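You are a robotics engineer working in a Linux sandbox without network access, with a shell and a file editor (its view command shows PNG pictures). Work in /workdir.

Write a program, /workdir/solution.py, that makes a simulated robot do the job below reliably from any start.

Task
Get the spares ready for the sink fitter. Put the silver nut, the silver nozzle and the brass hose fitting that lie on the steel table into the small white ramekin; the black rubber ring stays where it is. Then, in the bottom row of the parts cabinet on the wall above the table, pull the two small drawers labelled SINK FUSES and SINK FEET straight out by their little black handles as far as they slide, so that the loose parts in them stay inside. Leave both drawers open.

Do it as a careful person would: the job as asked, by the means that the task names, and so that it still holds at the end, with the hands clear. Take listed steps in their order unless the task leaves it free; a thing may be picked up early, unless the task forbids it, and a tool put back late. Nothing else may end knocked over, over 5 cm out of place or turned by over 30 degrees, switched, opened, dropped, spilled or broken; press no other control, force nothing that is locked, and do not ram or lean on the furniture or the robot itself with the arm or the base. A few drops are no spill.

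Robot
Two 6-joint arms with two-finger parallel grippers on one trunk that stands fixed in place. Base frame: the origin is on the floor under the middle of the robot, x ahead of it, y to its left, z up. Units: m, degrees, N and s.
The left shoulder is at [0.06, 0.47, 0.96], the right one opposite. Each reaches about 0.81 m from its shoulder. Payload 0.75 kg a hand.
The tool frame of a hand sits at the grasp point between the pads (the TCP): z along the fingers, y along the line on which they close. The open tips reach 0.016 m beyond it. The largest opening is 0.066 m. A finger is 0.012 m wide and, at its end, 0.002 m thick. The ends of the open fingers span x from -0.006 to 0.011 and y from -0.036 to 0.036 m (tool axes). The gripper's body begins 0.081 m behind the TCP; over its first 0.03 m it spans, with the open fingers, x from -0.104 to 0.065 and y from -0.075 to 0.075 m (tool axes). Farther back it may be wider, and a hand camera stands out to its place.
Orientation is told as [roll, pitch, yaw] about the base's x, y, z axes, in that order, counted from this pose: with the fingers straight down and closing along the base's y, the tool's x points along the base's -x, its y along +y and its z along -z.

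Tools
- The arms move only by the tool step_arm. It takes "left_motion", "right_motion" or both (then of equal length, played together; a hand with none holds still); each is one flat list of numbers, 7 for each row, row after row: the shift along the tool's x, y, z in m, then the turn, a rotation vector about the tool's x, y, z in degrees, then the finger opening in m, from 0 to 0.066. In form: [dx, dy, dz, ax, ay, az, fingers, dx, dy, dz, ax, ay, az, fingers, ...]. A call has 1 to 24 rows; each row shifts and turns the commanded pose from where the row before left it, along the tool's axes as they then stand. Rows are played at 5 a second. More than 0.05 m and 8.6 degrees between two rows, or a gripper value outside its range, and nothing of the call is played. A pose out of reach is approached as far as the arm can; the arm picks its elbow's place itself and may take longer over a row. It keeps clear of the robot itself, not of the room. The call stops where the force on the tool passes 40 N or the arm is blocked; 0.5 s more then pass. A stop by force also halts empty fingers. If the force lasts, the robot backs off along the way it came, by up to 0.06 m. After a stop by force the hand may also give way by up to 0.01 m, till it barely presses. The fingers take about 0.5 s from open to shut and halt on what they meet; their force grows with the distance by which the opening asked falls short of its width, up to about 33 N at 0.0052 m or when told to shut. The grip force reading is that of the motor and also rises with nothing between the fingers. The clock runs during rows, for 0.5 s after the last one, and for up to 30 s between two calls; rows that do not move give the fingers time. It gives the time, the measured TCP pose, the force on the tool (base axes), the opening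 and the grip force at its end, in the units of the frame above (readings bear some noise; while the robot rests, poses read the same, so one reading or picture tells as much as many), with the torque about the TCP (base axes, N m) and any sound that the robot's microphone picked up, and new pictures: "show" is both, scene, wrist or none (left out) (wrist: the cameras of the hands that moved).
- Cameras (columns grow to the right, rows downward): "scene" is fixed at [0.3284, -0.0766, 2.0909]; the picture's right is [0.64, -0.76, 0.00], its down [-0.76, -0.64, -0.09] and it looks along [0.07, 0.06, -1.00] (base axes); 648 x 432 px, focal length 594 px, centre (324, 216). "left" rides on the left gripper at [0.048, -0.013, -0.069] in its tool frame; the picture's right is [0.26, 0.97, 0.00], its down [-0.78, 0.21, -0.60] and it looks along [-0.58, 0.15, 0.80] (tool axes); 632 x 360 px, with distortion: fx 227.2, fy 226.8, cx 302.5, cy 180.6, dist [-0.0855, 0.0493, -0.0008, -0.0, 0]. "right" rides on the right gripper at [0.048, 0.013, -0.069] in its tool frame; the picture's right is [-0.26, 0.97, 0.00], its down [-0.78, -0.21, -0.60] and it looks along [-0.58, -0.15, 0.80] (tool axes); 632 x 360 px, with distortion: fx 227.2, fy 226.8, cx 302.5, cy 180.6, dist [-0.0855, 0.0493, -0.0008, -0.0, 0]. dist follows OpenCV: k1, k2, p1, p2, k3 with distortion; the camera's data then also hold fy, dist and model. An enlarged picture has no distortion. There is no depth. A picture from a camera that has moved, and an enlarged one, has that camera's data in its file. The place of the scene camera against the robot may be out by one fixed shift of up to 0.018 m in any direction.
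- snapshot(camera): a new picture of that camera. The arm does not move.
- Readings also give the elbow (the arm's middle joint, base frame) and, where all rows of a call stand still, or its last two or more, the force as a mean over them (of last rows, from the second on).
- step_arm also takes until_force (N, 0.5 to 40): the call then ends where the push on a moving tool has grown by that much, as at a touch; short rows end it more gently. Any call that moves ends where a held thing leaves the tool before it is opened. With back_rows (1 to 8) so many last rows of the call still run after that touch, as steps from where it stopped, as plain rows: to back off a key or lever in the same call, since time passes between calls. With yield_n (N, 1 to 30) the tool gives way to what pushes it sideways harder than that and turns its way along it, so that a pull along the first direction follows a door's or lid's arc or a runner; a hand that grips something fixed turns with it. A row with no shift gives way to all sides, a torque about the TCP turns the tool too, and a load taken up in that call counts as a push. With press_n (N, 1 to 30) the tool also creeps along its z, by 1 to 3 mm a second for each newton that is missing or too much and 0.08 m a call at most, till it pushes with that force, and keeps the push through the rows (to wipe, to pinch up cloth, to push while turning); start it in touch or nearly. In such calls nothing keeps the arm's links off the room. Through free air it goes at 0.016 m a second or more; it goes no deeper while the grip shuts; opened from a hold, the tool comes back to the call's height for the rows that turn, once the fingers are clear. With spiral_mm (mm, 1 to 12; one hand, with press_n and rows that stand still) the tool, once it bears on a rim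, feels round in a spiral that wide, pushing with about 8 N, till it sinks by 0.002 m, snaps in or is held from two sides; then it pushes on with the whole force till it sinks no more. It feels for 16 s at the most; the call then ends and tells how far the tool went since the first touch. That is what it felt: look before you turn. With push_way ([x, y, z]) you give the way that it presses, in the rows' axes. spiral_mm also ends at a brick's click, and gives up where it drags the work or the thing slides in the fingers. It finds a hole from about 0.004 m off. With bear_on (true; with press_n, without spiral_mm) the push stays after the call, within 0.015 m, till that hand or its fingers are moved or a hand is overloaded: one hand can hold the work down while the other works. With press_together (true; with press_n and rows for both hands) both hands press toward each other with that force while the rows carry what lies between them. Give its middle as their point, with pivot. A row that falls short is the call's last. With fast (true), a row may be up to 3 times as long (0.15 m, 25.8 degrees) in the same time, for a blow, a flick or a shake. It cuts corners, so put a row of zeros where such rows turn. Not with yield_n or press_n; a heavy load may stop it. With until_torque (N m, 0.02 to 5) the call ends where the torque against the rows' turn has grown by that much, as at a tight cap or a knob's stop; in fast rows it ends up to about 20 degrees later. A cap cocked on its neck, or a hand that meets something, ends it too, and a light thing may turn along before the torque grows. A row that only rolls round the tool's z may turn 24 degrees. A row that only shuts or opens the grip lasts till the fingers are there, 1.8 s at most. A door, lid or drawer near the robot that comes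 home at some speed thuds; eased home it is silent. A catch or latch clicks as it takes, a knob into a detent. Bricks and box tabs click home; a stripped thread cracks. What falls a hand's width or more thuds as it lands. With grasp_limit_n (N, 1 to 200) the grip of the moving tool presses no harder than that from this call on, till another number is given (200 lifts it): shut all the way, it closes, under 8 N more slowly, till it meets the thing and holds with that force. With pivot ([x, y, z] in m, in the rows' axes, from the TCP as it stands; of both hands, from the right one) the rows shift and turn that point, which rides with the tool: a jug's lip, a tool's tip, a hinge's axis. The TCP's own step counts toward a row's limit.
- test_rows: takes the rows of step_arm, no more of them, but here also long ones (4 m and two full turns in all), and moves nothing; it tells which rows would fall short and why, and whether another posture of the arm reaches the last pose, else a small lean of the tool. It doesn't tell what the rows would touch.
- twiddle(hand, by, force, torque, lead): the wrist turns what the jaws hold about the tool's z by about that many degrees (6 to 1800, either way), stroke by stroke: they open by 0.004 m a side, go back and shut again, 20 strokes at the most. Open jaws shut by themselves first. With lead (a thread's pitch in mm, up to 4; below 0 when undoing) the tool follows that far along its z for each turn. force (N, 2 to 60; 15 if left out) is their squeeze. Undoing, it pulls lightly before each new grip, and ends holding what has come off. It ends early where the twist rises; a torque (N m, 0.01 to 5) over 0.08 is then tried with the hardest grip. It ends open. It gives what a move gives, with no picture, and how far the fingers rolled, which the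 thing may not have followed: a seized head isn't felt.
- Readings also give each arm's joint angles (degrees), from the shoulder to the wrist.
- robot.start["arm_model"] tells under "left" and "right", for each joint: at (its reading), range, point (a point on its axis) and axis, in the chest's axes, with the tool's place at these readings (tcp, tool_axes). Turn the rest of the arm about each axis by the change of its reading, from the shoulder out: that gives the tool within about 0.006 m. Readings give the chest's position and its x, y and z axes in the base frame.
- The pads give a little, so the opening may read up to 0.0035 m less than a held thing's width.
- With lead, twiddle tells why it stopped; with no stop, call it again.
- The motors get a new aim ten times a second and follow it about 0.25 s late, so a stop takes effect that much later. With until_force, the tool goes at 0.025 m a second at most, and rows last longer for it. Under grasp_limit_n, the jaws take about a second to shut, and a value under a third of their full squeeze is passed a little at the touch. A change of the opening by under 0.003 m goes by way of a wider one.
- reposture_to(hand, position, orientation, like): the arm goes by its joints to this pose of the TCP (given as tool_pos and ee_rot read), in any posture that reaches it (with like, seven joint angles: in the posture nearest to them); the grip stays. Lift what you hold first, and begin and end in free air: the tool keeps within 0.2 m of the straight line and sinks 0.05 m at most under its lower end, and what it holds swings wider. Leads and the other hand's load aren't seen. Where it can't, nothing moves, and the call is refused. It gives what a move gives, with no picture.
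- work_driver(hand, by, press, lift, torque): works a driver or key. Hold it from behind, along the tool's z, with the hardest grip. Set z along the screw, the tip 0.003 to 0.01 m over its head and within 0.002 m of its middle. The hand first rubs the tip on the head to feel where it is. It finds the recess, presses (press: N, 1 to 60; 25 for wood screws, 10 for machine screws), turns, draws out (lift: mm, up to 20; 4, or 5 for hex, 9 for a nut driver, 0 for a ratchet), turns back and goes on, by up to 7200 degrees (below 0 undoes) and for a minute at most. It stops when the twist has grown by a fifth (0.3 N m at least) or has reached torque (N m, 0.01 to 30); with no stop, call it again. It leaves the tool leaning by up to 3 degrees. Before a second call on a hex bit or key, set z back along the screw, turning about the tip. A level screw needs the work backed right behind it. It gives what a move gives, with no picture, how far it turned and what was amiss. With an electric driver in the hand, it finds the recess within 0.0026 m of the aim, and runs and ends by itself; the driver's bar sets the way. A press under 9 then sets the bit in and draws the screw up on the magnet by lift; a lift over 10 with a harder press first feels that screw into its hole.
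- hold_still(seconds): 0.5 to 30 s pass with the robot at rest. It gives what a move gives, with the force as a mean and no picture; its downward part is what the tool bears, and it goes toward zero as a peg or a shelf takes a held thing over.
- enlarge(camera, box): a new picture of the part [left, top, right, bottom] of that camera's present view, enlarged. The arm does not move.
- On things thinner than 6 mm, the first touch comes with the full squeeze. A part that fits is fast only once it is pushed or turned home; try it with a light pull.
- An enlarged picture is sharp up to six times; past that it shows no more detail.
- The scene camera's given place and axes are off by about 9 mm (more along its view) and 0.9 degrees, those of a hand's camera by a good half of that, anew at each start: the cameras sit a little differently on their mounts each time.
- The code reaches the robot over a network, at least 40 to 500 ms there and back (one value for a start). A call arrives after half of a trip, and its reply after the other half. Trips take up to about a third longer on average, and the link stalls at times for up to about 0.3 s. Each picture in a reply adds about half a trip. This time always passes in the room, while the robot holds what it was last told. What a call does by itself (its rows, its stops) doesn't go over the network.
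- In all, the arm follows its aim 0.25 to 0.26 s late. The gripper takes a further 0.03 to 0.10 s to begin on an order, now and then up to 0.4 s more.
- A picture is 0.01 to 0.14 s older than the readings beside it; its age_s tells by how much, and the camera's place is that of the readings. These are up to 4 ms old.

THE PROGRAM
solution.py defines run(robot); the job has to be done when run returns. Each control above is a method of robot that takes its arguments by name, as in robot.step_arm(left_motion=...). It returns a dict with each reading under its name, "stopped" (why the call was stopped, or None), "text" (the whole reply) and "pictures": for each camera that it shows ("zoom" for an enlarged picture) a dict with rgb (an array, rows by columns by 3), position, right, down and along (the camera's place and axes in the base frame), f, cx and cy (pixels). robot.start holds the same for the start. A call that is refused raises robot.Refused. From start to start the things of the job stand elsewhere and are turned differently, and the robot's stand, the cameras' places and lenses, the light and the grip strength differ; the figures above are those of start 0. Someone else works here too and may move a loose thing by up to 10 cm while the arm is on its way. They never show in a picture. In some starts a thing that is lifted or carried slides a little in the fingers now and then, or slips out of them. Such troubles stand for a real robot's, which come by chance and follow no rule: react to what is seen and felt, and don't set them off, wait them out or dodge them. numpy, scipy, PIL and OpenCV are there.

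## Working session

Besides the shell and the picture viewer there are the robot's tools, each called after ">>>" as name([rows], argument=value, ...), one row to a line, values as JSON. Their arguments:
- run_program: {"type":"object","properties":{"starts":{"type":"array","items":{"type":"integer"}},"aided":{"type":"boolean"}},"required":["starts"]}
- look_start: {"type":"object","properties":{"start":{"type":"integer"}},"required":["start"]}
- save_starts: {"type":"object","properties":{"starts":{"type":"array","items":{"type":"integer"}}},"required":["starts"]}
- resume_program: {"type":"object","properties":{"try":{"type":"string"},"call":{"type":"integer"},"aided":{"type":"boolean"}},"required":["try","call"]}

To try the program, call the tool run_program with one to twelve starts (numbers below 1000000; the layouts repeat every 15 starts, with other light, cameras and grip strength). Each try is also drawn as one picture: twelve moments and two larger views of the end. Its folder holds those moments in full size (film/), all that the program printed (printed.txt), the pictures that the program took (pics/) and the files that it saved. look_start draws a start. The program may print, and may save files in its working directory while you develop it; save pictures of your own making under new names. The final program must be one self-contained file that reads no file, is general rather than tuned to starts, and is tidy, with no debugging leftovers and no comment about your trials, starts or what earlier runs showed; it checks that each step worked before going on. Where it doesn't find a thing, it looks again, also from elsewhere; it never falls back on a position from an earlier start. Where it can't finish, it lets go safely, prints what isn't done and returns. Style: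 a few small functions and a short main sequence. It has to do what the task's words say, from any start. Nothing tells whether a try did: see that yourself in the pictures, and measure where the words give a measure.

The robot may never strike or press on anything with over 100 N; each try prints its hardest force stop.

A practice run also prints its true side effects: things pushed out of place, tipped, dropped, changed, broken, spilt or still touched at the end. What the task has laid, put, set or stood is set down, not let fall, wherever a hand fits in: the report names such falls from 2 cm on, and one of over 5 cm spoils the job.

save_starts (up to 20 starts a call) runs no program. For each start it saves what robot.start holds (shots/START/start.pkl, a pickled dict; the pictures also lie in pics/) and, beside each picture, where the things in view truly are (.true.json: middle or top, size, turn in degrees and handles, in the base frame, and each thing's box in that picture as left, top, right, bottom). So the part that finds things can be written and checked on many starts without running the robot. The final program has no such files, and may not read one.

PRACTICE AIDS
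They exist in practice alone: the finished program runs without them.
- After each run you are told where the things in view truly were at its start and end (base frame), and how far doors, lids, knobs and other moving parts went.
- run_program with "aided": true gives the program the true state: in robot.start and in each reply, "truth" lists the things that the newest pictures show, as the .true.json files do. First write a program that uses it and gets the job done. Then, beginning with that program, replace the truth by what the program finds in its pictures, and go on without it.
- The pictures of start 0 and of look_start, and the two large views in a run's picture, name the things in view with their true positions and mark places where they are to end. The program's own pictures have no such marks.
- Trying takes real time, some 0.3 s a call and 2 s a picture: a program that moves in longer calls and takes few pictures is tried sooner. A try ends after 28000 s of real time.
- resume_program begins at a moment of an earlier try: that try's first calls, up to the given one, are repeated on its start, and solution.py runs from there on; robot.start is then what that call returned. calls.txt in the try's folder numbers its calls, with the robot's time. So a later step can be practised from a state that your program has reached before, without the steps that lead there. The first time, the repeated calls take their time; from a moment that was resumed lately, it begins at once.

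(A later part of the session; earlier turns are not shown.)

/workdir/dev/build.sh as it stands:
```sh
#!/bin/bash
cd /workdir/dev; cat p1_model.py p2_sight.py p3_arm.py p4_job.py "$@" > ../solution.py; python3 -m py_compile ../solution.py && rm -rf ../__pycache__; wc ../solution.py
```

```bash
cd /workdir/dev; cat p2_sight.py
```

```text
# ---------------------------------------------------------------- shapes
# A shape gives the points and tangents of the edges that it shows to an eye.

def strokes(lines, step):
    """Points and tangents along polylines."""
    points, tangents = [], []
    for line in map(np.array, lines):
        way = np.r_[0, np.cumsum(length(np.diff(line, axis=0)))]
        at = np.arange(way[-1] % step / 2, way[-1], step)
        points.append(np.stack([np.interp(at, way, axis) for axis in line.T], 1))
        tangents.append(unit(np.diff(line, axis=0))[np.searchsorted(way, at, "right") - 1])
    return np.concatenate(points), np.concatenate(tangents)


class Turned:
    """A solid given by rings (radius, height in mm), of which the first `hexagons` have six sides."""

    def __init__(self, rings, hexagons=0):
        self.rings, self.hexagons = np.array(rings) / 1000, hexagons
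        self.radius, self.height = self.rings.max(0)
        self.loops = [self.ring(k, np.linspace(0, 2 * np.pi, 7 if k < hexagons else 37)) for k in range(len(rings))]
        self.hull, self.middle = np.concatenate(self.loops), UP * self.height / 2

    def ring(self, k, angles):
        radius, height = self.rings[k]
        return np.stack([radius * np.cos(angles), radius * np.sin(angles), height + 0 * angles], -1)

    def resting(self, place, turn=np.eye(3), level=TABLE_Z):
        """Its pose when it rests on a level, turned so, with its middle over `place`."""
        return frame([*(place - turn @ self.middle)[:2], level - (self.hull @ turn[2]).min()], turn)

    def turns(self, way):
        """The turns at which it can rest "upright", "fallen" over or "leaning" on something."""
        fallen = (99, 180) if self.hexagons else (90, 131, 180)
        tilts = {"upright": (0,), "fallen": fallen, "leaning": (0, 20, 40, 60, 80, *fallen)}[way]
        return [rot("ZYZ", [yaw, tilt, roll]) for tilt in tilts for yaw in range(0, 360 if tilt % 180 else 1, 15)
                for roll in ((10, 30, 50) if self.hexagons and tilt != 99 else (30,))]

    def __call__(self, eye):
        lines = list(self.loops)
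        for k, (radius, height) in enumerate(self.rings):
            if k and height - self.rings[k - 1, 1] > 0.003:
                graze = np.arccos(radius / max(length(eye[:2]), radius)) * np.array([-1, 1])
                sides = np.arange(6) * np.pi / 3 if k < self.hexagons else np.arctan2(eye[1], eye[0]) + graze
                lines += list(np.stack([self.ring(k - 1, sides), self.ring(k, sides)], 1))
        points, tangents = strokes(lines, self.radius / 7)
        x, y, z = (points + unit(eye - points) * np.linspace(0.001, 3 * self.radius, 40)[:, None, None]).T
        flat = np.cos(np.arctan2(y, x) % (np.pi / 3) - np.pi / 6) / np.cos(np.pi / 6)
        out = np.hypot(x, y) * np.where(z < np.r_[0, self.rings[:, 1]][self.hexagons], flat, 1)
        seen = np.all(out > np.interp(z, self.rings[:, 1], self.rings[:, 0], 0, 0) - 0.0003, 1)
        return points[seen], tangents[seen]


SHAPES = {    # the most distinct first, which is the order in which they are looked for
    "ramekin": Turned([(39.5, 0), (43.5, 42), (39.3, 42)]),
    "ring": Turned([(23, 0), (23, 5), (15.5, 5)]),
    "nut": Turned([(13.5, 0), (15, 1.5), (15, 7.5), (13.5, 9), (8, 9), (8, 15.5), (6.5, 17)]),
    "hose fitting": Turned([(11.5, 0), (13, 1.2), (13, 8.4), (11.7, 10.3), (6.5, 10.3), (6.5, 18.7), (7.6, 19.7),
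                            (6.5, 26.1), (7.6, 27.1), (6.5, 33), (7.6, 34), (6.5, 36.3), (5, 38)], 4),
    "nozzle": Turned([(9.5, 0), (11, 1.8), (11, 6.5), (9.7, 8.2), (7, 8.2), (7, 22.5), (5.5, 24), (1.9, 24)], 4),
}


def fingertips(width):
    corners = np.array([(11.1, 6.8, 2), (8, 1.5, 16), (8, 0, 16), (-1.8, 0, 16), (-6.5, 1.1, 2)]) / 1000
    outline = strokes([(corners + [0, width / 2, 0]) * [1, side, 1] for side in (-1, 1)], 0.0006)
    return lambda eye: outline


def drawer_fronts(handles, step):
    """The shape of the drawer fronts whose handles have their middles at these places."""
    bend = np.linspace(0, np.pi / 2, 6)
    half = np.r_[[[0.028, FRONT, 0]], 0.0125 * np.c_[np.cos(bend), np.sin(bend) - 1, 0 * bend] + [0.0155, 0, 0]]
    bar = np.r_[half, half[::-1] * [-1, 1, 1]]
    face = np.array([[x * 0.0475, FRONT, 0.014 + z * 0.038] for x, z in [(-1, -1), (1, -1), (1, 1), (-1, 1), (-1, -1)]])

    def shape(eye):
        lines = []
        for place in handles:
            flank = 0.004 * unit(np.cross(np.gradient(bar, axis=0), eye - bar - place))
            lines += [place + bar + flank, place + bar - flank, place + face]
        return strokes(lines, step)
    return shape


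def handle_place(column, row=0, pulled=0.0):
    return np.array([column * COLUMN, pulled, HANDLE_Z + row * ROW])


def table_and_cabinet(eye):
    (right, back), (left, front) = TABLE
    edge = strokes([[[x, y, TABLE_Z] for x, y in [(right, back), (right, front), (left, front), (left, back)]]], 0.006)
    fronts = drawer_fronts([handle_place(*cell) for cell in np.ndindex(6, 4)], 0.025)(eye)
    return [np.concatenate(both) for both in zip(edge, fronts)]


# ---------------------------------------------------------------- seeing

# The score is the share of an outline that lies on edges; the merit also counts the outline's length.
Fit = namedtuple("Fit", "score merit pose")


class View:
    """A picture free of distortion, its camera's pose and the run of its edges."""

    def __init__(self, picture, correction=np.eye(4)):
        self.rgb, self.f = picture["rgb"], picture["f"]
        self.size = np.array(self.rgb.shape[1::-1])
        self.centre = np.array([picture["cx"], picture["cy"]]) - 0.5
        self.pose = correction @ frame(picture["position"], np.transpose([picture[k] for k in ("right", "down", "along")]))
        self.eye = self.pose[:3, 3]
        self.fields, self.unexplained = {}, np.ones(self.rgb.shape[:2], np.uint8)
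        self.backdrop = None    # an earlier view from the same place, whose edges don't count

    def project(self, points):
        local = (points - self.eye) @ self.pose[:3, :3]
        return self.centre + self.f * local[..., :2] / np.maximum(local[..., 2:], 1e-3)

    def shows(self, points):
        pixels = self.project(points)
        return np.all((pixels >= 0) & (pixels < self.size - 1), -1)

    def colours(self, points):
        """The picture's colours at a two-dimensional array of points."""
        return cv2.remap(self.rgb, self.project(points).astype(np.float32), None, cv2.INTER_LINEAR).astype(float)

    def explain(self, outside, inside=None):
        """Leave the edges within a thing's corners, but for those in its hollow, out of all further fits."""
        for value, points in enumerate([outside] if inside is None else [outside, inside]):
            cv2.fillConvexPoly(self.unexplained, cv2.convexHull(self.project(points).astype(np.int32)), value)
        self.fields = {}

    def edges(self, grain, blur):
        """Per pixel, twice the direction across its edge, as a vector as long as the edge is clear."""
        key = round(2 * max(grain, 1)) / 2, round(blur)
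        if key not in self.fields and key[1]:
            self.fields[key] = cv2.GaussianBlur(self.edges(grain, 0), (0, 0), key[1])
        elif key not in self.fields:
            image = cv2.GaussianBlur(np.log(self.rgb.astype(np.float32) + 20), (0, 0), key[0])
            dy, dx = np.gradient(image * key[0], axis=(0, 1))
            double = ((dx + 1j * dy) ** 2).mean(-1)
            size = np.sqrt(abs(double)) + 1e-9
            usual = cv2.GaussianBlur(size, (0, 0), 6 * key[0]) + 0.004
            double *= np.tanh((size / usual) ** 2 / 2) / size ** 2
            field = np.stack([double.real, double.imag], -1).astype(np.float32)
            self.fields[key] = self.unexplained[..., None] * (field - (self.backdrop.edges(grain, 0) if self.backdrop else 0))
        return self.fields[key]

    def agreement(self, points, tangents, moves, grain, blur=0.0):
        """How well an outline lies on edges, after each move (a shift and a small turn about its middle)."""
        run = unit(self.project(points + 1e-4 * tangents) - self.project(points))
        across = -(run @ [1, 1j]) ** 2
        weights = np.stack([across.real, across.imag], -1).astype(np.float32).ravel() / len(points)
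        scale = self.f / length(points.mean(0) - self.eye)
        edges, axes = self.edges(grain * scale, blur * scale), np.eye(3)[:, None]
        effect = np.concatenate([[points - self.eye], axes + 0 * points, np.cross(axes, points - points.mean(0))])
        effect = (effect @ self.pose[:3, :3]).transpose(2, 0, 1).astype(np.float32)
        scores = []
        for some in np.array_split(np.c_[np.ones(len(moves)), moves].astype(np.float32), len(moves) // 1000 + 1):
            x, y, depth = some @ effect
            zoom, (cx, cy) = np.float32(self.f) / np.maximum(depth, 1e-3), self.centre.astype(np.float32)
            found = cv2.remap(edges, x * zoom + cx, y * zoom + cy, cv2.INTER_LINEAR)
            scores.append(found.reshape(len(some), -1) @ weights)
        return np.concatenate(scores)

    def outline(self, shape, pose):
        points, tangents = shape(apply(np.linalg.inv(pose), self.eye))
        return apply(pose, points), tangents @ pose[:3, :3].T

    def leeway(self, point, across, along, tilt=0, yaw=0):
        """Rows of moves: so far across and along the line of sight, so many degrees of tilt and of yaw."""
        ray = unit(point - self.eye)
        side = unit(np.cross(ray, self.pose[:3, 0]))
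        moves = np.diag(np.radians([0, 0, 0, tilt, tilt, yaw]))
        moves[:3, :3] = across * side, across * np.cross(ray, side), along * ray
        return moves

    def fit(self, shape, pose, leeway, grain, blur, tries=2000, rounds=16):
        """The pose, within the leeway, at which a shape lies best on the edges."""
        random = np.random.default_rng(0)
        points, tangents = self.outline(shape, pose)
        shares = random.uniform(-1, 1, (tries, len(leeway)))
        for width in np.linspace(blur, 0, rounds):
            best = shares[np.argsort(-self.agreement(points, tangents, shares @ leeway, grain, width))[:40]]
            a, b, c = best[random.integers(40, size=(3, 400))]
            stray = random.uniform(0, 1, (400, 1)) * (b - c) + 0.02 * width / blur * random.normal(size=a.shape)
            shares = np.r_[best, np.clip(a + stray, -1, 1)]
        move, middle = best[0] @ leeway, points.mean(0)
        pose = frame(middle + move[:3], Rotation.from_rotvec(move[3:]).as_matrix()) @ frame(-middle) @ pose
        points, tangents = self.outline(shape, pose)
        score = self.agreement(points, tangents, np.zeros((1, 6)), grain)[0] / max(self.shows(points).mean(), 0.6)
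        return Fit(score, (score - 0.15) * np.sqrt(len(points)), pose)


def best_of(fits, count=1):
    return sorted(fits, key=lambda fit: -fit.merit)[:count]


def right_colour(view, name, pose):
    """Whether what lies at this pose is brass, black or silver, as the thing of that name is."""
    shape = SHAPES[name]
    body = shape.hull * [0.75, 0.75, 1] if name != "ring" else shape.ring(1, np.arange(40)) * [0.85, 0.85, 1]
    around = apply(pose, shape.middle) + 2 * shape.radius * np.c_[np.cos(np.arange(60)), np.sin(np.arange(60)), np.zeros(60)]
    around = around[view.shows(around)]
    if not len(around):
        return False
    own, table = (np.median(view.colours(points[None])[0], 0) + 10 for points in (apply(pose, body), around))
    red, green, blue = np.log(own / table)
    return green < -0.15 if name == "ring" else (red - blue > 0.4) == (name == "hose fitting")


def lettering(ink):
    """Writing, cropped and brought to a standard size and contrast."""
    rows, columns = np.flatnonzero(ink.max(1) > 0.5), np.flatnonzero(ink.max(0) > 0.5)
    ink = cv2.resize(ink[rows[0]:rows[-1] + 1, columns[0]:columns[-1] + 1], (100, 12), interpolation=cv2.INTER_AREA)
    ink = cv2.GaussianBlur(ink, (0, 0), 0.8)
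    return (ink - ink.mean()) / (ink.std() + 1e-6)


def label_misfit(view, room, handle, text):
    """How unlike the text the label over a handle is, with the letters' widths left free."""
    x, z = np.meshgrid(np.linspace(0.039, -0.039, 260), np.linspace(0.0435, 0.0235, 66))
    grey = view.colours(apply(room, handle + np.stack([x, FRONT + 0 * x, z], -1))).mean(-1)
    dark, light = np.percentile(grey, [3, 80])
    if light < dark + 20:
        return np.inf
    typed = cv2.putText(np.zeros((80, 45 * len(text)), np.uint8), text, (10, 60), cv2.FONT_HERSHEY_SIMPLEX, 2, 255, 7)
    seen, wanted = lettering(np.clip((light - grey) / (light - dark), 0, 1)), lettering(typed / 255)
    total = np.r_[0, np.full(99, np.inf)]
    for cost in ((seen[:, :, None] - wanted[:, None]) ** 2).mean(0):
        total = cost + np.min([total + 0.3, np.r_[np.inf, total[:-1]], np.r_[np.inf, np.inf, total[:-2]] + 0.3], 0)
    return total[-1] / 100


class World:
    """The room and the things on its table, as last seen."""

    def __init__(self, robot):
        self.robot = robot
        self.things = {}    # name: pose, of what stands on the table
        self.stowed = {}    # name: pose from the ramekin's middle, of the parts that are in it
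        self.pulled = {}    # column: how far that drawer of the bottom row is out
        self.backdrop = None    # the scene camera's view of the table without the things
        self.find_room()

    def find_room(self):
        """Fit the table and the cabinet, and correct the scene camera so that they come out level."""
        for picture in (self.robot.start, None, None):
            view = View((picture or self.robot.snapshot(camera="scene"))["pictures"]["scene"])
            guesses = [frame([0.6, 0, 0], rot("z", yaw)) @ frame([-0.2, 0, 0]) for yaw in range(0, 181, 5)]
            rough = [view.fit(table_and_cabinet, pose, np.diag([0.25, 0.25, 0.01, 0, 0, 0.05]), 0.002, 0.008, 12000, 8)
                     for pose in guesses]
            fit, = best_of(view.fit(table_and_cabinet, fit.pose, view.leeway(fit.pose[:3, 3] + UP, 0.025, 0.06, 3, 3),
                                    0.002, 0.006, 10000, 30) for fit in best_of(rough, 5))
            if fit.score > 0.27:
                self.correction = frame(view.eye, levelling(fit.pose)) @ frame(-view.eye)
                self.correction[2, 3] -= (self.correction @ fit.pose)[2, 3]
                self.room, self.eye = self.correction @ fit.pose, apply(self.correction, view.eye)
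                return
        raise Trouble("the table and the cabinet were not found")

    def places(self, step, margin):
        """A grid of places on the table."""
        low, high = TABLE + [[margin], [-margin]]
        lines = [np.linspace(a, b, int((b - a) / step) + 2) for a, b in zip(low, high)]
        return apply(self.room, list(itertools.product(*lines, [TABLE_Z])))

    def middle(self, name):
        return apply(self.things[name], SHAPES[name].middle)

    def table_view(self, zoom=4):
        """The scene camera's view of the table, pieced together from enlargements."""
        view = View(self.robot.snapshot(camera="scene")["pictures"]["scene"], self.correction)
        spots = np.concatenate([self.places(0.02, 0) + height * UP for height in (0, 0.04)])
        pixels, tile = view.project(spots[view.shows(spots)]).astype(int), view.size // zoom
        low = np.maximum(pixels.min(0) - 3, 0)
        corners = np.minimum(low + np.unique((pixels - low) // tile, axis=0) * tile, view.size - tile)
        low, high = corners.min(0), corners.max(0) + tile
        rgb = cv2.resize(view.rgb[low[1]:high[1], low[0]:high[0]], None, fx=zoom, fy=zoom)
        for corner in corners:
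            box = [int(v) for v in (*corner, *corner + tile)]
            piece = self.robot.enlarge(camera="scene", box=box)["pictures"]["zoom"]
            x, y = (corner - low) * zoom
            patch = rgb[y:y + view.size[1], x:x + view.size[0]]
            patch[:] = np.clip(piece["rgb"] * np.median((patch + 1.0) / (piece["rgb"] + 1.0), (0, 1)), 0, 255)
        return View({**piece, "rgb": rgb, "cx": piece["cx"] + x, "cy": piece["cy"] + y}, self.correction)

    def drawers(self):
        """The boxes that the pulled drawers fill."""
        return [np.array([[column * COLUMN - 0.05, FRONT, 1.2], [column * COLUMN + 0.05, FRONT + out, 1.28]])
                for column, out in self.pulled.items()]

    def hidden(self, point, eye):
        """Whether the cabinet or one of its drawers stands between a point and an eye."""
        ray = apply(np.linalg.inv(self.room), np.linspace(point, eye, 60))
        return any(box_gap(ray, box).min() < 0.004 for box in [CABINET, *self.drawers()])

    def on_table(self, point):
        return box_gap(apply(np.linalg.inv(self.room), point)[:2], TABLE) < 0.01

    def off_centre(self, point):
        """How far a point is from the ramekin's axis."""
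        return length((point - self.middle("ramekin"))[:2]) if "ramekin" in self.things else np.inf

    def search(self, view, name, way):
        """The good fits of a thing that rests in this way: leaning in the ramekin, else on the table."""
        shape, rough, good = SHAPES[name], [], []
        places, level, reach, tilt = self.places(0.125, 0.06), TABLE_Z, 0.06, 3
        if way == "leaning":
            places, level, reach, tilt = [self.middle("ramekin")], FLOOR_Z, 0.027, 12
        slide, tries = np.c_[reach * self.room[:3, :2].T, np.zeros((2, 3))], int(2.2e6 * reach ** 2)
        for place in places:
            rough += best_of((view.fit(shape, shape.resting(place, turn, level), slide, 0.0005, 0.001, tries, 4)
                              for turn in shape.turns(way)), 24 // len(places))
        for fit in best_of(rough, 16):
            fit = view.fit(shape, fit.pose, view.leeway(fit.pose[:3, 3], 0.002, 0.01, tilt, 10), 0.0005, 0.0005, 500, 8)
            place = apply(fit.pose, shape.middle)
            possible = name == "ramekin" or not 0.027 < self.off_centre(place) < 0.048
            if fit.score > 0.33 and possible and not self.hidden(place, self.eye) and right_colour(view, name, fit.pose):
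                good.append(fit)
        return good

    def survey(self, names=SHAPES):
        """Look for things with the scene camera. Gives the fits of those that it sees."""
        view, seen = self.table_view(), {}
        view.backdrop = self.backdrop
        for name in names:
            ways = ["upright", "fallen"] + ["leaning"] * ("ramekin" in self.things)
            fits = self.search(view, name, ways.pop(-1 if name in self.stowed else 0))
            if name in PARTS and not any(fit.score > 0.4 for fit in fits):
                fits += [fit for way in ways for fit in self.search(view, name, way)]
            if fits:
                shape, pose, seen[name] = SHAPES[name], best_of(fits)[0].pose, best_of(fits)[0]
                place = apply(pose, shape.middle)
                if name in PARTS and self.off_centre(place) < 0.04:
                    self.stow(name, pose)
                else:
                    self.things[name] = shape.resting(place, np.eye(3) if upright(pose) else pose[:3, :3])
                hollow = apply(pose, shape.loops[-1] * [0.93, 0.93, 1]) if name == "ramekin" else None
                view.explain(place + 1.1 * (apply(pose, shape.hull) - place), hollow)
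        if not self.backdrop and all(name in seen for name in ("ramekin", *PARTS)):
            self.backdrop = view
        return seen

    def stow(self, name, pose):
        """Take note that a part, seen at this pose, is in the ramekin."""
        shape = SHAPES[name]
        self.things.pop(name, None)
        self.stowed[name] = frame(-self.middle("ramekin")) @ shape.resting(apply(pose, shape.middle), pose[:3, :3], FLOOR_Z)

    def tubes(self, skip=()):
        """The things on the table and in the ramekin as upright tubes: middle, inner and outer radius, top."""
        things = {name: frame(self.middle("ramekin")) @ pose for name, pose in self.stowed.items() if "ramekin" in self.things}
        for name, pose in {**things, **self.things}.items():
            if name not in skip:
                hull, middle = apply(pose, SHAPES[name].hull), apply(pose, SHAPES[name].middle)
                yield middle, 0.038 if name == "ramekin" else -1, length((hull - middle)[:, :2]).max(), hull[:, 2].max()

    def gaps(self, points, skip=()):
        """Distances from points to the furniture, less a margin, and to the things on the table."""
        local = apply(np.linalg.inv(self.room), points)
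        with_handles = [box + [[0, 0, -0.01], [0, 0.03, 0]] for box in self.drawers()]
        gaps = [box_gap(local, box) - 0.012 for box in [*FURNITURE, *with_handles]]
        gaps += [box_gap(local, np.c_[TABLE, [0, TABLE_Z]]) + 0.004, box_gap(points, PLATE) - 0.01]
        return np.min(gaps + [tube_gap(points, *tube) for tube in self.tubes(skip)], 0)
```

```bash
cd /workdir/dev; cat p4_job.py
```

```text
# ---------------------------------------------------------------- the parts

GRIP_HEIGHT = {"nut": 0.0105, "nozzle": 0.0165, "hose fitting": 0.027}
JAWS = 0.046
FIRST_LOOK = frame([0.02, 0, -0.13])
RIM = TABLE_Z + SHAPES["ramekin"].height


def sight(arm, name, guesses, reach, tilt):
    """The best fit of a thing in the hand camera's view, within reach of one of the guessed poses, or None."""
    shape, grain = SHAPES[name], 0.0006 if name == "ramekin" else 0.0003
    view = arm.look(apply(guesses[0], shape.middle), shape.height + reach)
    leeway = np.diag([reach, reach, min(reach, 0.025), *np.radians([tilt, tilt, 10])])
    fits = [view.fit(shape, pose, leeway, grain, 4 * grain, int(1.5e6 * reach / len(guesses) ** 0.5)) for pose in guesses]
    fits = [view.fit(shape, fit.pose, view.leeway(fit.pose[:3, 3], 0.003, 0.008, 5, 10), grain, grain) for fit in best_of(fits, 6)]
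    score, shown = (0.36, 0.75) if reach > 0.02 else (0.3, 0.25)    # a wide search needs more proof
    fits = [fit for fit in fits if fit.score > score and view.shows(apply(fit.pose, shape.hull)).mean() > shown
            and right_colour(view, name, fit.pose)]
    return best_of(fits)[0] if fits else None


def take_bearing(arm, name, fit):
    """Put what a fit shows down to the hand's error; only a thing far from its place has itself been moved."""
    shape, hand = SHAPES[name], arm.pose[:3, 3]
    seen, known = apply(fit.pose, shape.middle), arm.world.middle(name)
    level = levelling(fit.pose) if upright(fit.pose) else np.eye(3)
    place = hand + level @ (seen - hand)
    pose = shape.resting(place if length((place - known)[:2]) > 0.02 else known, level @ fit.pose[:3, :3])
    arm.correct(frame(apply(pose, shape.middle), level) @ frame(-seen))
    arm.world.things[name] = pose


def find_again(arm, name, reach=0.05):
    """Look for a thing about its last known place, however it may lie now. True if it's there."""
    world, shape, place = arm.world, SHAPES[name], arm.world.middle(name)
    fits = [sight(arm, name, [shape.resting(place, turn) for turn in shape.turns("upright")], reach, 10)]
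    if name in PARTS and (not fits[0] or fits[0].score < 0.45 or not upright(world.things[name])):
        fits.append(sight(arm, name, [shape.resting(place, turn) for turn in shape.turns("fallen")], reach, 10))
    fits = [fit for fit in fits if fit and world.on_table(fit.pose[:3, 3])]
    if fits:
        take_bearing(arm, name, best_of(fits)[0])
    else:
        del world.things[name]
    return bool(fits)


def check_bearing(arm, name):
    """See from a thing close by how far off the hand truly is."""
    fit = sight(arm, name, [arm.world.things[name]], 0.015, 4)
    if not fit:
        raise Trouble(f"lost sight of the {name}")
    take_bearing(arm, name, fit)


def close_in(arm, name, goal, within):
    """Go to a pose beside a thing. True if the picture agrees that the hand is there."""
    arm.settle(goal, within)
    check_bearing(arm, name)
    return length((goal - arm.pose)[:3, 3]) < within + 0.0005


def hand_turns(arm, place):
    """The ways in which a hand might point at a place."""
    x, y, _ = place - SHOULDER[arm.side]
    headings, pitches = np.meshgrid(np.degrees(np.arctan2(y, x)) + np.arange(-60, 61, 10), np.arange(25, 90, 5))
    return pointing(headings.ravel(), pitches.ravel())


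def ease(arm, poses, opening, skip=()):
    """How well an arm can take each pose: with room about it, a bent elbow and an untwisted wrist."""
    q = arm.joints(poses)
    value, able = np.full(len(q), -np.inf), reachable(q) & (q[:, 4] > 0.2)
    if able.any():
        q, gap = q[able], arm.clearance(q[able], opening, skip)
        comfort = 3 * np.minimum(q[:, 2], 0.6) - 0.2 * abs(q[:, 3]) - 0.15 * abs(q[:, 5])
        value[able] = np.where(gap > 0.001, 150 * np.minimum(gap, 0.005) + comfort, -np.inf)
    return value


def ramekin_pitch(arm):
    """The steepest pitch at which an arm reaches into the ramekin with ease."""
    place = arm.world.middle("ramekin") if "ramekin" in arm.world.things else arm.world.room[:3, 3] + TABLE_Z * UP
    turns = hand_turns(arm, place)
    value = ease(arm, frame(place + 0.01 * turns[:, :, 2] * [1, 1, 0], turns), 0.02, skip=SHAPES) - 0.5 * turns[:, 2, 2]
    return np.arcsin(-turns[value.argmax(), 2, 2])


def plan_grip(arm, name, pose):
    """The worth of an arm's best grip on a part that lies so, and the tool's pose for it."""
    place = apply(pose, SHAPES[name].middle)
    turns = hand_turns(arm, place)
    corner = [*place[:2], TABLE_Z + (GRIP_HEIGHT[name] if upright(pose) else 0.003)]
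    grips = frame(corner + 0.002 * np.cross(turns[:, :, 1], UP), turns) @ frame(-FINGER_CORNER)
    ways = [grips, grips @ frame(-0.03 * UP), grips @ FIRST_LOOK, frame(0.04 * UP) @ grips]
    value = np.min([ease(arm, way, JAWS, [name]) for way in ways], 0)
    value -= abs(np.arcsin(-turns[:, 2, 2]) - np.clip(ramekin_pitch(arm), 0.6, 1.2))
    if not upright(pose):
        along = abs(turns[:, :, 1] @ pose[:3, 2])
        value -= 4 * np.minimum(along, np.arccos(along) + 0.3)
    return value.max(), grips[value.argmax()]


def face_part(arm, name):
    """Go to where the hand camera sees a part, and sees it at the same place as the scene camera does."""
    world = arm.world
    for _ in range(3):
        known, before = world.middle(name), (arm.shift, arm.twist)
        arm.travel(plan_grip(arm, name, world.things[name])[1] @ FIRST_LOOK)
        arm.calibrate()
        if not find_again(arm, name):
            break
        error = (known - world.middle(name)) * [1, 1, 0]
        if length(error) < 0.001:
            return
        arm.rest()
        world.survey()
        if name not in world.things:
            break
        unmoved = length((world.middle(name) - known)[:2]) < 0.008
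        arm.shift, arm.twist = (frame(error) @ arm.shift, arm.twist) if unmoved else before
    raise Trouble(f"the {name} is no longer where it was")


def pick_up(arm, name):
    world, shape = arm.world, SHAPES[name]
    arm.fingers(JAWS)
    face_part(arm, name)
    worth, grip = plan_grip(arm, name, world.things[name])
    if worth == -np.inf:
        raise Trouble(f"the {arm.side} arm has no grip on the {name}")
    arm.travel(grip @ frame(-0.06 * UP))
    for back, within in ((0.06, 0.008), (0.025, 0.004)):
        close_in(arm, name, grip @ frame(-back * UP), within)
    any(close_in(arm, name, grip, 0.0015) for _ in range(4))
    held = np.linalg.inv(arm.pose) @ world.things[name]
    arm.fingers(0)
    if arm.width < 0.007:
        arm.fingers(JAWS)
        raise Trouble(f"the fingers missed the {name}")
    arm.load = name, frame([0, -apply(held, shape.middle)[1], 0]) @ held
    del world.things[name]
    world.stowed.pop(name, None)
    arm.glide(frame(0.04 * UP) @ arm.pose)


def check_load(arm):
    """See whether the part has slid in the fingers."""
    name, held = arm.load
    fit = sight(arm, name, [arm.pose @ held], 0.008, 15)
    if fit:
        arm.load = name, np.linalg.inv(arm.pose) @ fit.pose


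def holding_over(load, places, turns, level):
    """Tool poses that hold a load's middle over these places, with its lowest point on a level."""
    name, held = load
    places = places - turns @ apply(held, SHAPES[name].middle)
    places[..., 2] = level - (turns[..., 2, :] @ apply(held, SHAPES[name].hull).T).min(-1)
    return frame(places, turns)


def free_slots(world, name):
    """Places in the ramekin and their worth for a part: clear of the others, and leaving room for the next."""
    radius, grid = SHAPES[name].radius, np.mgrid[-0.024:0.025:0.004, -0.024:0.025:0.004, 0:1].reshape(3, -1).T
    grid = grid[length(grid) < 0.034 - radius]
    gaps = np.full(len(grid), 0.02)
    for place, inner, outer, _ in world.tubes(skip=["ramekin"]):
        gaps = np.minimum(gaps, length((world.middle("ramekin") + grid - place)[:, :2]) - outer)
    spare = np.minimum(gaps, length(grid - grid[:, None]) - radius).max(1) * (len(world.stowed) < len(PARTS) - 1)
    return world.middle("ramekin") + grid, 150 * (np.minimum(gaps - radius - 0.005, 0) + spare - spare.max())


def plan_release(arm, load, width):
    """The worth and the pose of the best hold for letting go of a load: low in the ramekin, and upright."""
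    name, held = load
    slots, worth = free_slots(arm.world, name)
    turns = hand_turns(arm, arm.world.middle("ramekin"))
    poses = holding_over(load, slots[:, None], turns, FLOOR_Z + 0.001).reshape(-1, 4, 4)
    balls = hand_balls(width + 0.006, load)
    points, margins = balls[:, :3] @ poses[:, :3, :3].transpose(0, 2, 1) + poses[:, None, :3, 3], balls[:, 3] + 0.002
    falls = np.zeros(len(poses))
    for place, inner, outer, top in arm.world.tubes():
        out = length(points[..., :2] - place[:2])
        over = (out > inner - margins) & (out < outer + margins)
        falls = np.maximum(falls, (over * (top + margins - points[..., 2])).max(1))
    poses = frame(falls[:, None] * UP) @ poses
    tilts = np.arccos(np.clip(poses[:, 2, :3] @ held[:3, 2], -1, 1))
    value = np.minimum(ease(arm, poses, width, SHAPES), ease(arm, frame(0.05 * UP) @ poses, width, SHAPES))
    value += np.repeat(worth, len(turns)) - 90 * falls - np.minimum(tilts, 0.8) ** 2
    return value.max(), poses[value.argmax()]


def release_pose(arm):
    worth, pose = plan_release(arm, arm.load, arm.width)
    if worth == -np.inf:
        raise Trouble(f"the {arm.side} arm can't reach into the ramekin")
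    return pose


def over_rim(arm, pose, gap):
    """A release pose, raised till the load hangs so far over the rim, and drawn in from the ramekin's wall."""
    place = 0.3 * arm.world.middle("ramekin") + 0.7 * apply(pose @ arm.load[1], SHAPES[arm.load[0]].middle)
    return holding_over(arm.load, place, pose[:3, :3], RIM + gap)


def face_ramekin(arm):
    """Carry the load to where the hand camera sees the ramekin beside it, staying well over the table."""
    world = arm.world
    for _ in range(3):
        place = world.middle("ramekin")
        poses = np.concatenate([frame(place, hand_turns(arm, place)) @ frame([0, side, -0.11]) for side in (-0.06, 0.06)])
        value = ease(arm, poses, arm.width) - 2 * abs(np.arcsin(-poses[:, 2, 2]) - 1)
        value -= 20 * np.maximum(box_gap(apply(np.linalg.inv(world.room), poses[:, :3, 3])[:, :2], TABLE), -0.08)
        arm.travel(poses[value.argmax()])
        if find_again(arm, "ramekin"):
            return
        if not world.survey(["ramekin"]):
            break
    raise Trouble("the ramekin is no longer where it was")


def let_go(arm, rise):
    """Open the fingers a little and lift them clear. Gives the pose that the part had."""
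    (name, held), arm.load = arm.load, None
    pose = arm.pose @ held
    arm.fingers(arm.width + 0.009)
    arm.glide(frame(rise * UP) @ arm.pose, 0.008)
    return pose


def put_in_ramekin(arm):
    """Lower the load into the ramekin and let go; if it is held up on the way, try again."""
    world, (name, _) = arm.world, arm.load
    face_ramekin(arm)
    for short in (0.01, 0.01, 0.02):
        for _ in range(2):
            check_load(arm)
            goal = release_pose(arm)
            arm.travel(over_rim(arm, goal, 0.012))
            close_in(arm, "ramekin", over_rim(arm, goal, 0.012), 0.005)
        arm.lower(goal)
        if (arm.pose - goal)[2, 3] < short:
            return world.stow(name, let_go(arm, 0.06))
        arm.glide(over_rim(arm, arm.pose, 0.012))
    raise Trouble(f"the {name} doesn't go into the ramekin")


def set_down(arm):
    """Set the load on the table, straight below."""
    name, held = arm.load
    shape = SHAPES[name]
    arm.lower(holding_over(arm.load, apply(arm.pose @ held, shape.middle), arm.pose[:3, :3], TABLE_Z - 0.003))
    pose = let_go(arm, 0.05)
    arm.world.things[name] = shape.resting(apply(pose, shape.middle), pose[:3, :3])


def put_on_table(arm, origin, taker):
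    """Set the load down on a free place near its origin, where the taker has a good grip on it."""
    world, (name, _) = arm.world, arm.load
    arm.glide(frame(0.04 * UP) @ arm.pose)
    check_load(arm)
    held = arm.load[1]
    turns = hand_turns(arm, origin)
    tilts = np.arccos(np.clip(turns[:, 2] @ held[:3, 2], -1, 1))
    best = -np.inf, None
    for place in world.places(0.03, 0.05):
        if world.gaps(place[None] + 0.04 * UP)[0] > 0.035:
            poses = holding_over(arm.load, place, turns, TABLE_Z)
            value = np.minimum(ease(arm, poses, JAWS), ease(arm, frame(0.04 * UP) @ poses, JAWS)) - 4 * tilts
            if value.max() > -np.inf:
                pose = poses[value.argmax()]
                worth = value.max() - 3 * length(place - origin) + plan_grip(taker, name, pose @ held)[0]
                best = max(best, (worth, pose), key=lambda plan: plan[0])
    if best[1] is None:
        raise Trouble(f"no place for the {name}")
    arm.travel(frame(0.04 * UP) @ best[1])
    set_down(arm)


def scout(arms, name):
    """Look for a thing with the hand cameras, first where the scene camera can't see. True if it turns up."""
    world, shape = arms[0].world, SHAPES[name]
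    for place in sorted(world.places(0.1, 0.05), key=lambda place: not world.hidden(place, world.eye)):
        plans = [(*plan_grip(arm, PARTS[-1], shape.resting(place)), arm) for arm in arms]
        worth, grip, arm = max(plans, key=lambda plan: plan[0])
        if worth > -np.inf:
            for other in arms:
                if other is not arm:
                    other.rest()
            arm.travel(grip @ FIRST_LOOK)
            arm.calibrate()
            world.things[name] = shape.resting(place)
            if find_again(arm, name, 0.06):
                return True
    return False


def fetch(arms, name):
    """Take a part to the ramekin or, if no arm reaches both, to where the other arm can fetch it."""
    world = arms[0].world
    for thing in ("ramekin", name):
        if thing not in world.things and not scout(arms, thing):
            raise Trouble(f"the {thing} is nowhere to be seen")
    origin, pose = world.middle(name), world.things[name]
    grips = {arm: plan_grip(arm, name, pose) for arm in arms}
    releases = {arm: plan_release(arm, (name, np.linalg.inv(grips[arm][1]) @ pose), 0.014)[0] for arm in arms}
    relay = max(releases.values()) - 2
    worths = {arm: grips[arm][0] + max(releases[arm], relay) for arm in arms}
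    other, arm = sorted(arms, key=worths.get)
    if worths[arm] == -np.inf:
        raise Trouble(f"the {name} or the ramekin is out of reach")
    other.rest()
    pick_up(arm, name)
    try:
        if releases[arm] > relay:
            put_in_ramekin(arm)
    finally:
        if arm.load:
            put_on_table(arm, origin, max(arms, key=releases.get))


def stand_clear(arms):
    """Let go of whatever is held, and bring both arms to rest."""
    for arm in arms:
        if arm.load:
            set_down(arm)
        arm.rest()


def stow_parts(arms):
    """Fetch parts till the scene camera shows all of them in the ramekin."""
    world, tries = arms[0].world, dict.fromkeys(PARTS, 5)
    while True:
        stand_clear(arms)
        world.survey()
        name = next((name for name in PARTS if tries[name] and (name in world.things or name not in world.stowed)), None)
        if not name:
            return
        tries[name] -= 1
        attempt(fetch, arms, name)


# ---------------------------------------------------------------- the drawers

def handle_grip(world, column, back=0.0, out=0.0):
    """The tool's pose for a handle, from below and from the right; or that pose drawn back and out from the wall."""
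    place = handle_place(column, 0, world.pulled.get(column, 0) + out)
    return world.room @ frame(place, rot("XZX", [-25, 35, 90])) @ frame([-0.003, 0, -0.006 - back])


def fronts_in_view(world, view, column):
    """The shape of the shut drawers that a view shows, from a column on to the left."""
    places = [handle_place(near, row) for near in range(6)[column:column + 3] for row in range(4) if row or near not in world.pulled]
    shown = [place for place, point in zip(places, apply(world.room, places)) if view.shows(point) and not world.hidden(point, view.eye)]
    return drawer_fronts(shown or places, 0.004)


def sight_cabinet(arm, column, reach, tilt):
    """Learn where the hand truly is from the shut drawers that its camera has in view."""
    world = arm.world
    handle = apply(world.room, handle_place(column))
    view = arm.look(handle, 0.3)
    shape, turns = fronts_in_view(world, view, column), np.radians(tilt) * np.eye(3)
    lever = view.outline(shape, world.room)[0].mean(0) - arm.pose[:3, 3]
    leeway = np.block([[reach * np.eye(3), 0 * turns], [np.cross(turns, lever), turns]])
    fit = view.fit(shape, world.room, leeway, 0.001, 0.004, int(4e6 * reach), 25)
    fit = view.fit(shape, fit.pose, view.leeway(handle, 0.006, 0.01, 3, 3), 0.0006, 0.0015)
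    if fit.score < 0.38:
        raise Trouble("the drawer fronts were not made out")
    arm.correct(world.room @ np.linalg.inv(fit.pose))


def find_corner(arm, out):
    """Get the hand's bearing at the cabinet. The drawers look alike, but none lies right of its corner or below it."""
    world = arm.world
    arm.travel(handle_grip(world, 0, 0.06, out))
    arm.calibrate()
    sight_cabinet(arm, 0, 0.075, 14)
    for cell in ((-1, 0), (0, -1)):
        place = apply(world.room, handle_place(*cell))
        view = arm.look(place, 0.3)
        if view.fit(drawer_fronts([handle_place(*cell)], 0.002), world.room, view.leeway(place, 0.004, 0.004), 0.0006, 0.001).score > 0.4:
            arm.correct(frame(apply(world.room, handle_place(0)) - place))
    return True


def read_label(arm, column, back):
    """The wanted label that a drawer bears, if any, read from so far back."""
    world = arm.world
    arm.travel(handle_grip(world, column, back, 0.05))
    sight_cabinet(arm, column, 0.03, 6)
    view = arm.look(apply(world.room, handle_place(column, 0.35, FRONT)), 0.06)
    misfit, label = min((label_misfit(view, world.room, handle_place(column), label), label) for label in LABELS)
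    return label if misfit < 0.36 else None


def find_drawers(arm):
    """Go along the bottom row, as far as the arm reaches, till the wanted labels are found. Gives their columns."""
    columns = {}
    arm.fingers(OPEN)
    for out, back in ((0.1, 0.06), (0.13, 0.1), (0.08, 0.03)):
        if len(columns) < len(LABELS) and attempt(find_corner, arm, out):
            for column in range(6):
                if len(columns) < len(LABELS) and reachable(arm.joints(handle_grip(arm.world, column, back, 0.05))):
                    columns[attempt(read_label, arm, column, back)] = column
                    columns.pop(None, None)
    return columns


def grip_handle(arm, column):
    world = arm.world
    arm.travel(handle_grip(world, column, 0.06, 0.05))
    sight_cabinet(arm, column, 0.025, 5)
    for back, out, within in ((0.03, 0.01, 0.004), (0, 0, 0.003)):
        arm.settle(handle_grip(world, column, back, out), within)
        sight_cabinet(arm, column, 0.012, 3)
    arm.settle(handle_grip(world, column), 0.002)
    arm.fingers(0)
    if arm.width < 0.003:
        raise Trouble("the fingers missed the handle")


def draw_out(arm, column):
    """Pull slowly along the runners, and then on in small steps till the drawer no longer follows."""
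    world, start = arm.world, arm.pose
    out, before = world.room[:3, 1], world.pulled.get(column, 0)
    world.pulled[column] = before
    going = arm.glide(frame((TRAVEL - before - 0.005) * out) @ start, 0.006)
    for _ in range(8):
        last = arm.pose
        going = going and arm.play([frame(step * out) @ arm.aim for step in (0.002, 0.004, 0.006)]) and arm.width > 0.003
        world.pulled[column] = before + (arm.pose - start)[:3, 3] @ out
        if going and (arm.pose - last)[:3, 3] @ out < 0.003 and world.pulled[column] > TRAVEL - 0.01:
            world.pulled[column] = TRAVEL
            arm.play([frame(-0.005 * out) @ arm.aim])
            return True
    return False


def see_drawer(arm, column):
    """Look how far a drawer is out. False if that is not what the hand has felt."""
    world = arm.world
    sight_cabinet(arm, column, 0.02, 4)
    view = arm.look(apply(world.room, handle_place(column)), 0.3)
    shape, slide = drawer_fronts([handle_place(column)], 0.001), np.c_[[[0.004], [0.01], [0.004]] * world.room[:3, :3].T, np.zeros((3, 3))]
    fit, = best_of(view.fit(shape, world.room @ frame([0, out, 0]), slide, 0.0006, 0.002) for out in np.arange(0, 0.15, 0.015))
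    seen = (np.linalg.inv(world.room) @ fit.pose)[1, 3]
    if fit.score > 0.35 and abs(seen - world.pulled.get(column, 0)) > 0.018:
        world.pulled[column] = min(seen, TRAVEL)
        return False
    return True


def pull_drawer(arm, column):
    """True if the drawer has come to its stop and stays there."""
    arm.fingers(0.032)
    try:
        grip_handle(arm, column)
        at_stop = draw_out(arm, column)
    finally:
        arm.fingers(0.032)
        arm.glide(arm.pose @ frame(-0.05 * UP))
    return see_drawer(arm, column) and at_stop


def open_drawers(arm):
    """Pull the drawers from left to right, since the hand comes from the right. Gives the labels of the open ones."""
    columns = find_drawers(arm)
    return [label for label in sorted(columns, key=columns.get, reverse=True)
            if any(attempt(pull_drawer, arm, columns[label]) for _ in range(4))]


# ---------------------------------------------------------------- the job

def attempt(step, *arguments):
    """Gives what a step gives; if it runs into trouble, says so and gives None."""
    try:
        return step(*arguments)
    except Trouble as trouble:
        print(trouble)


def run(robot):
    world = attempt(World, robot)
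    if not world:
        print("Not done: the parts are not in the ramekin and the drawers are shut.")
        return
    arms = [Arm(side, world) for side in ("right", "left")]
    attempt(stow_parts, arms)
    attempt(stand_clear, arms)
    opened = [] if arms[0].load else attempt(open_drawers, arms[0]) or []
    attempt(stand_clear, arms)
    undone = [f"the {name} is not in the ramekin" for name in PARTS if name not in world.stowed]
    undone += [f"{label} is not fully open" for label in LABELS if label not in opened]
    print("Not done: " + "; ".join(undone) + "." if undone else "All done.")
```

```bash
cd /workdir/dev; cat x_log.py; cat tr.sh; cat show.py; ./build.sh x_log.py
```

```text
# ================================================================ development log
import pickle as _pk, time as _time, traceback as _tb
_NAMES={'nut':'wash arm nut','nozzle':'rinse nozzle','hose fitting':'hose tail','ramekin':'ramekin'}
_LOG=[]; _S={'t':0,'n':0,'truth':{},'reply':None,'view':None}
def _mm(v): return np.round(np.asarray(v)*1000,1)
_OUT=open('trace.txt','w'); _print=print
def _say(*a): _print(f"[{_S['n']:3d} {_S['t']:6.1f}]",*a,flush=True,file=_OUT)
def print(*a): _print(*a); _say('PRINT',*a)
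class _Robot:
    def __init__(s,r):
        s.r=r; s.start=r.start; s.Refused=r.Refused; s.note(r.start)
    def note(s,rep):
        _S['t']=rep.get('time',_S['t'])
        for t in rep.get('truth',[]) or []: _S['truth'][t['name']]=t
    def __getattr__(s,k):
        def f(**kw):
            rep=getattr(s.r,k)(**kw); _S['n']+=1; s.note(rep)
            if k not in('enlarge','snapshot'):
                _S['reply']=rep
                if rep['stopped'] or 'short' in rep['text']: _say('   STOP',rep['stopped'],'|',rep['text'][:300].replace('\n',' / ') if not rep['stopped'] else '')
                for key in rep:
                    if 'sound' in key and rep[key]: _say('   SOUND',key,rep[key])
            return rep
        return f
def _keep(tag,view,items=(),**kw):
    e=dict(n=_S['n'],tag=tag,jpg=cv2.imencode('.jpg',view.rgb[...,::-1],[1,96])[1],f=view.f,centre=view.centre,pose=view.pose,pts=[view.project(view.outline(sh,p)[0]).astype(np.float16) for sh,p in items],truth=dict(_S['truth']),**kw)
    _LOG.append(e); return len(_LOG)-1
def _wrap(owner,name,after=None,before=None):
    get,put=(owner.get,owner.__setitem__) if isinstance(owner,dict) else (lambda k:getattr(owner,k),lambda k,v:setattr(owner,k,v))
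    old=get(name)
    def new(*a,**k):
        c=before(*a,**k) if before else None
        r=old(*a,**k)
        if after: after(r,c,*a,**k)
        return r
    put(name,new)
_G=globals(); _FITS=[]
_wrap(View,'fit',lambda r,c,v,shape,*a,**k:_FITS.append((shape,r)))
def _looked(r,c,*a,**k): _S['view']=r; _S['pose0']=r.pose; _FITS.clear()
_wrap(Arm,'look',_looked); _wrap(World,'table_view',_looked)
def _st(arm):
    r=_S['reply'] or {}
    return f"lead {_mm((arm.aim-arm.reading)[:3,3])} F {r.get(arm.side+'_force')} w {arm.width} bend {np.degrees(inverse(arm.side,arm.reading)[2]):.0f}"
def _desc(arm,P):
    q=np.degrees(arm.joints(P)); return f"at {_mm(P[:3,3])} pitch {np.degrees(np.arcsin(-P[2,2])):.0f} q {np.round(q)}"
def _sight(r,c,arm,name,guesses,reach,tilt):
    b=r or best_of([f for _,f in _FITS[-min(6,len(guesses)):]])[0]
    i=_keep(f"{name} {b.score:.2f}{'' if r else ' NO'}",_S['view'],[(SHAPES[name],b.pose)],name=name,guess=guesses[0],fit=b.pose,hand=arm.pose,width=arm.width,reach=reach)
    _say(f"  sight#{i} {name} n={len(guesses)} score {b.score:.2f} merit {b.merit:.1f} {'' if r else 'REJECTED'} shift {_mm(apply(b.pose,SHAPES[name].middle)-apply(guesses[0],SHAPES[name].middle))} tilt {np.degrees(np.arccos(min(b.pose[2,2],1))):.1f}")
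_wrap(_G,'sight',_sight)
def _cal(r,c,arm):
    if c<0.9:
        i=_keep(f"fingers {_FITS[-1][1].score:.2f}",_S['view'],[(_FITS[-1][0],_FITS[-1][1].pose)])
        _say(f"  calibrate#{i} {arm.side} {_FITS[-1][1].score:.2f} mount {_mm(arm.mount.pose[:3,3])}")
_wrap(Arm,'calibrate',_cal,lambda arm:arm.mount.score)
def _survey(r,c,w,names=SHAPES):
    i=_keep('survey',_S['view'],[(SHAPES[n],f.pose) for n,f in r.items()],room=w.room,things=dict(w.things))
    def one(n,f):
        p=apply(f.pose,SHAPES[n].middle); t=_S['truth'].get(_NAMES.get(n))
        return f"{n[:4]} {f.score:.2f}"+(' IN' if n in w.stowed and n not in w.things else '')+(f" t{np.degrees(np.arccos(min(1,f.pose[2,2]))):.0f}" if f.pose[2,2]<.97 else '')+(f" e{np.round(_mm(p[:2]-t['centre'][:2]))}" if t else '')
    _say(f"survey#{i} cpu {_time.process_time()-c:.0f}s",'; '.join(one(n,f) for n,f in r.items()),*(['| MISSING',[n for n in names if n not in r]] if len(r)<len(names) else []))
_wrap(World,'survey',_survey,lambda *a:_time.process_time())
_wrap(World,'find_room',lambda r,c,w:_say('room',_mm(w.room[:3,3]),round(np.degrees(np.arctan2(w.room[1,0],w.room[0,0])),1)))
_wrap(Arm,'settle',lambda r,c,arm,goal,*a:_say(f"  settle {r} calls {_S['n']-c} miss {_mm((arm.pose-goal)[:3,3])} deg {degrees_apart(arm.pose,goal):.1f}",_st(arm)),lambda *a:_S['n'])
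_wrap(Arm,'travel',lambda r,c,arm,goal,*a:_say(f" travel {arm.side} {_desc(arm,goal)} miss {_mm((arm.pose-goal)[:3,3])}",_st(arm)))
_wrap(Arm,'fingers',lambda r,c,arm,o:_say(f"  fingers {o:.4f} moved {_mm(arm.pose[:3,3]-c)}",_st(arm)),lambda arm,o:arm.pose[:3,3])
for _n in ('pick_up','put_in_ramekin','put_on_table','set_down','scout','pull_drawer','find_drawers'):
    _wrap(_G,_n,None,lambda arm,*a,_n=_n:_say('==',_n,getattr(arm,'side',''),[x for x in a if isinstance(x,(str,int))]))
def _rel(r,c,arm):
    low=apply(r@arm.load[1],SHAPES[arm.load[0]].hull)[:,2].min()-FLOOR_Z
    _say(f"  release plan fall {low*1000:.0f} slot {_mm((apply(r,arm.load[1][:3,3])-arm.world.middle('ramekin'))[:2])} held {_mm(arm.load[1][:3,3])}",_desc(arm,r))
_wrap(_G,'release_pose',_rel)
_wrap(Arm,'lower',lambda r,c,arm,goal:_say(f"  lower miss {_mm((arm.pose-goal)[:3,3])}",_st(arm)))
_wrap(_G,'find_again',lambda r,c,arm,*a:_say(f"  found {r} shift {_mm(arm.shift[:3,3])} twist {degrees_apart(arm.twist,np.eye(4)):.1f}"))
def _letgo(arm,rise):
    n,held=arm.load; T=_S['truth']; w=arm.world
    if _NAMES[n] in T and 'ramekin' in w.things and 'ramekin' in T:
        t=T[_NAMES[n]]; P=arm.pose@held
        _say(f" LETGO {n} believed {_mm((apply(P,SHAPES[n].middle)-w.middle('ramekin'))[:2])} gap {1000*(apply(P,SHAPES[n].hull)[:,2].min()-FLOOR_Z):.0f} tilt {np.degrees(np.arccos(min(1,P[2,2]))):.0f} true {_mm(np.subtract(t['centre'],T['ramekin']['centre'])[:2])} gap {1000*(t['foot_top_z'][0]-FLOOR_Z):.0f} tilt {t.get('tilt')}")
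_wrap(_G,'let_go',None,_letgo)
def _cab(arm,column,reach,tilt,old=sight_cabinet):
    before=arm.pose
    try: return old(arm,column,reach,tilt)
    finally:
        v=_S['view']; sh,f=_FITS[-1]
        i=_keep(f"cab{column} {f.score:.2f}",v,[(sh,f.pose)],room=arm.world.room,fit=f.pose,hand=before,column=column,pulled=dict(arm.world.pulled))
        _say(f"  cabinet#{i} col {column} score {f.score:.2f} moved(room) {_mm((arm.pose-before)[:3,3]@arm.world.room[:3,:3])} deg {degrees_apart(arm.pose,before):.1f}")
sight_cabinet=_cab
_wrap(_G,'label_misfit',lambda r,c,v,room,h,text:_say(f"  label#{_keep('label',v,room=room,handle=h) if text==LABELS[0] else ''} {text} {r:.2f}"))
def _meas(r,c,arm,column):
    sh,f=max(_FITS,key=lambda p:p[1].merit); i=_keep(f"out {f.score:.2f}",_S['view'],[(sh,f.pose)])
    _say(f"  drawer#{i} col {column} felt {c} seen {(np.linalg.inv(arm.world.room)@f.pose)[1,3]:.4f} agree {r} score {f.score:.2f}")
_wrap(_G,'see_drawer',_meas,lambda arm,column:arm.world.pulled.get(column))
_wrap(_G,'draw_out',lambda r,c,arm,column:_say(f"  draw_out {r} felt {(arm.pose-c)[:3,3]@arm.world.room[:3,1]:.4f}",_st(arm)),lambda arm,column:arm.pose)
_wrap(_G,'find_corner',lambda r,c,arm,out:_say(f"  corner last phantom {_FITS[-1][1].score:.2f} shift {_mm(arm.shift[:3,3])} twist {degrees_apart(arm.twist,np.eye(4)):.1f}"))
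_wrap(Arm,'back_off',lambda r,c,arm:_S['n']>c[0] and _say(f"  back_off {arm.side} {_mm((arm.pose-c[1])[:3,3])}"),lambda arm:(_S['n'],arm.pose))
_run=run
def run(robot):
    np.set_printoptions(suppress=True,linewidth=250)
    try: _run(_Robot(robot))
    finally:
        _say('cpu',round(_time.process_time())); _pk.dump(_LOG,open('log.pkl','wb'))
#!/bin/bash
# tr.sh run from to : compact trace
awk -v a=${2:-0} -v b=${3:-99999} '{n=$0; sub(/^\[ */,"",n); split(n,x," "); if (x[1]+0>=a && x[1]+0<=b) print}' /workdir/runs/$1/trace.txt | sed -E 's/  */ /g; s/\[ /[/g; s/ \]/]/g; s/ merit [0-9.-]*//; s/^\[([0-9]+) [0-9.]+\]/\1/; s/ up 1.00//g; s/([0-9])\.([] ])/\1\2/g' | cut -c1-260
import sys,pickle,cv2,numpy as np,re,glob
# show.py run regex cols scale [raw]
run=sys.argv[1]; pat=sys.argv[2]; cols=int(sys.argv[3]); sc=float(sys.argv[4]); ims=[]
for d in sorted(glob.glob(f'/workdir/runs/{run}')):
  for k,e in enumerate(pickle.load(open(d+'/log.pkl','rb'))):
    if re.search(pat,f"{k}:{e['tag']}"):
        im=cv2.imdecode(e['jpg'],1); s=sc*632/im.shape[1] if e['tag']=='survey' else sc
        im=cv2.resize(im,None,fx=s,fy=s,interpolation=cv2.INTER_AREA)
        if len(sys.argv)<6:
          for P in e['pts']:
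            for u in (P.astype(float)+.5)*s-.5:
                if np.all(abs(u)<5000): cv2.circle(im,(int(u[0]*16),int(u[1]*16)),7,(0,0,255),-1,cv2.LINE_AA,4)
        cv2.putText(im,f"{d.split('start')[-1]} {k}:{e['tag']}",(3,12),0,0.45,(0,255,255),1); ims.append(im)
H=max(i.shape[0] for i in ims);W=max(i.shape[1] for i in ims)
o=np.zeros(((len(ims)+cols-1)//cols*H,cols*W,3),np.uint8)
for k,im in enumerate(ims): o[k//cols*H:k//cols*H+im.shape[0],k%cols*W:k%cols*W+im.shape[1]]=im
cv2.imwrite('/tmp/m.png',o); print(len(ims),o.shape)
 1329  7917 68107 ../solution.py
```

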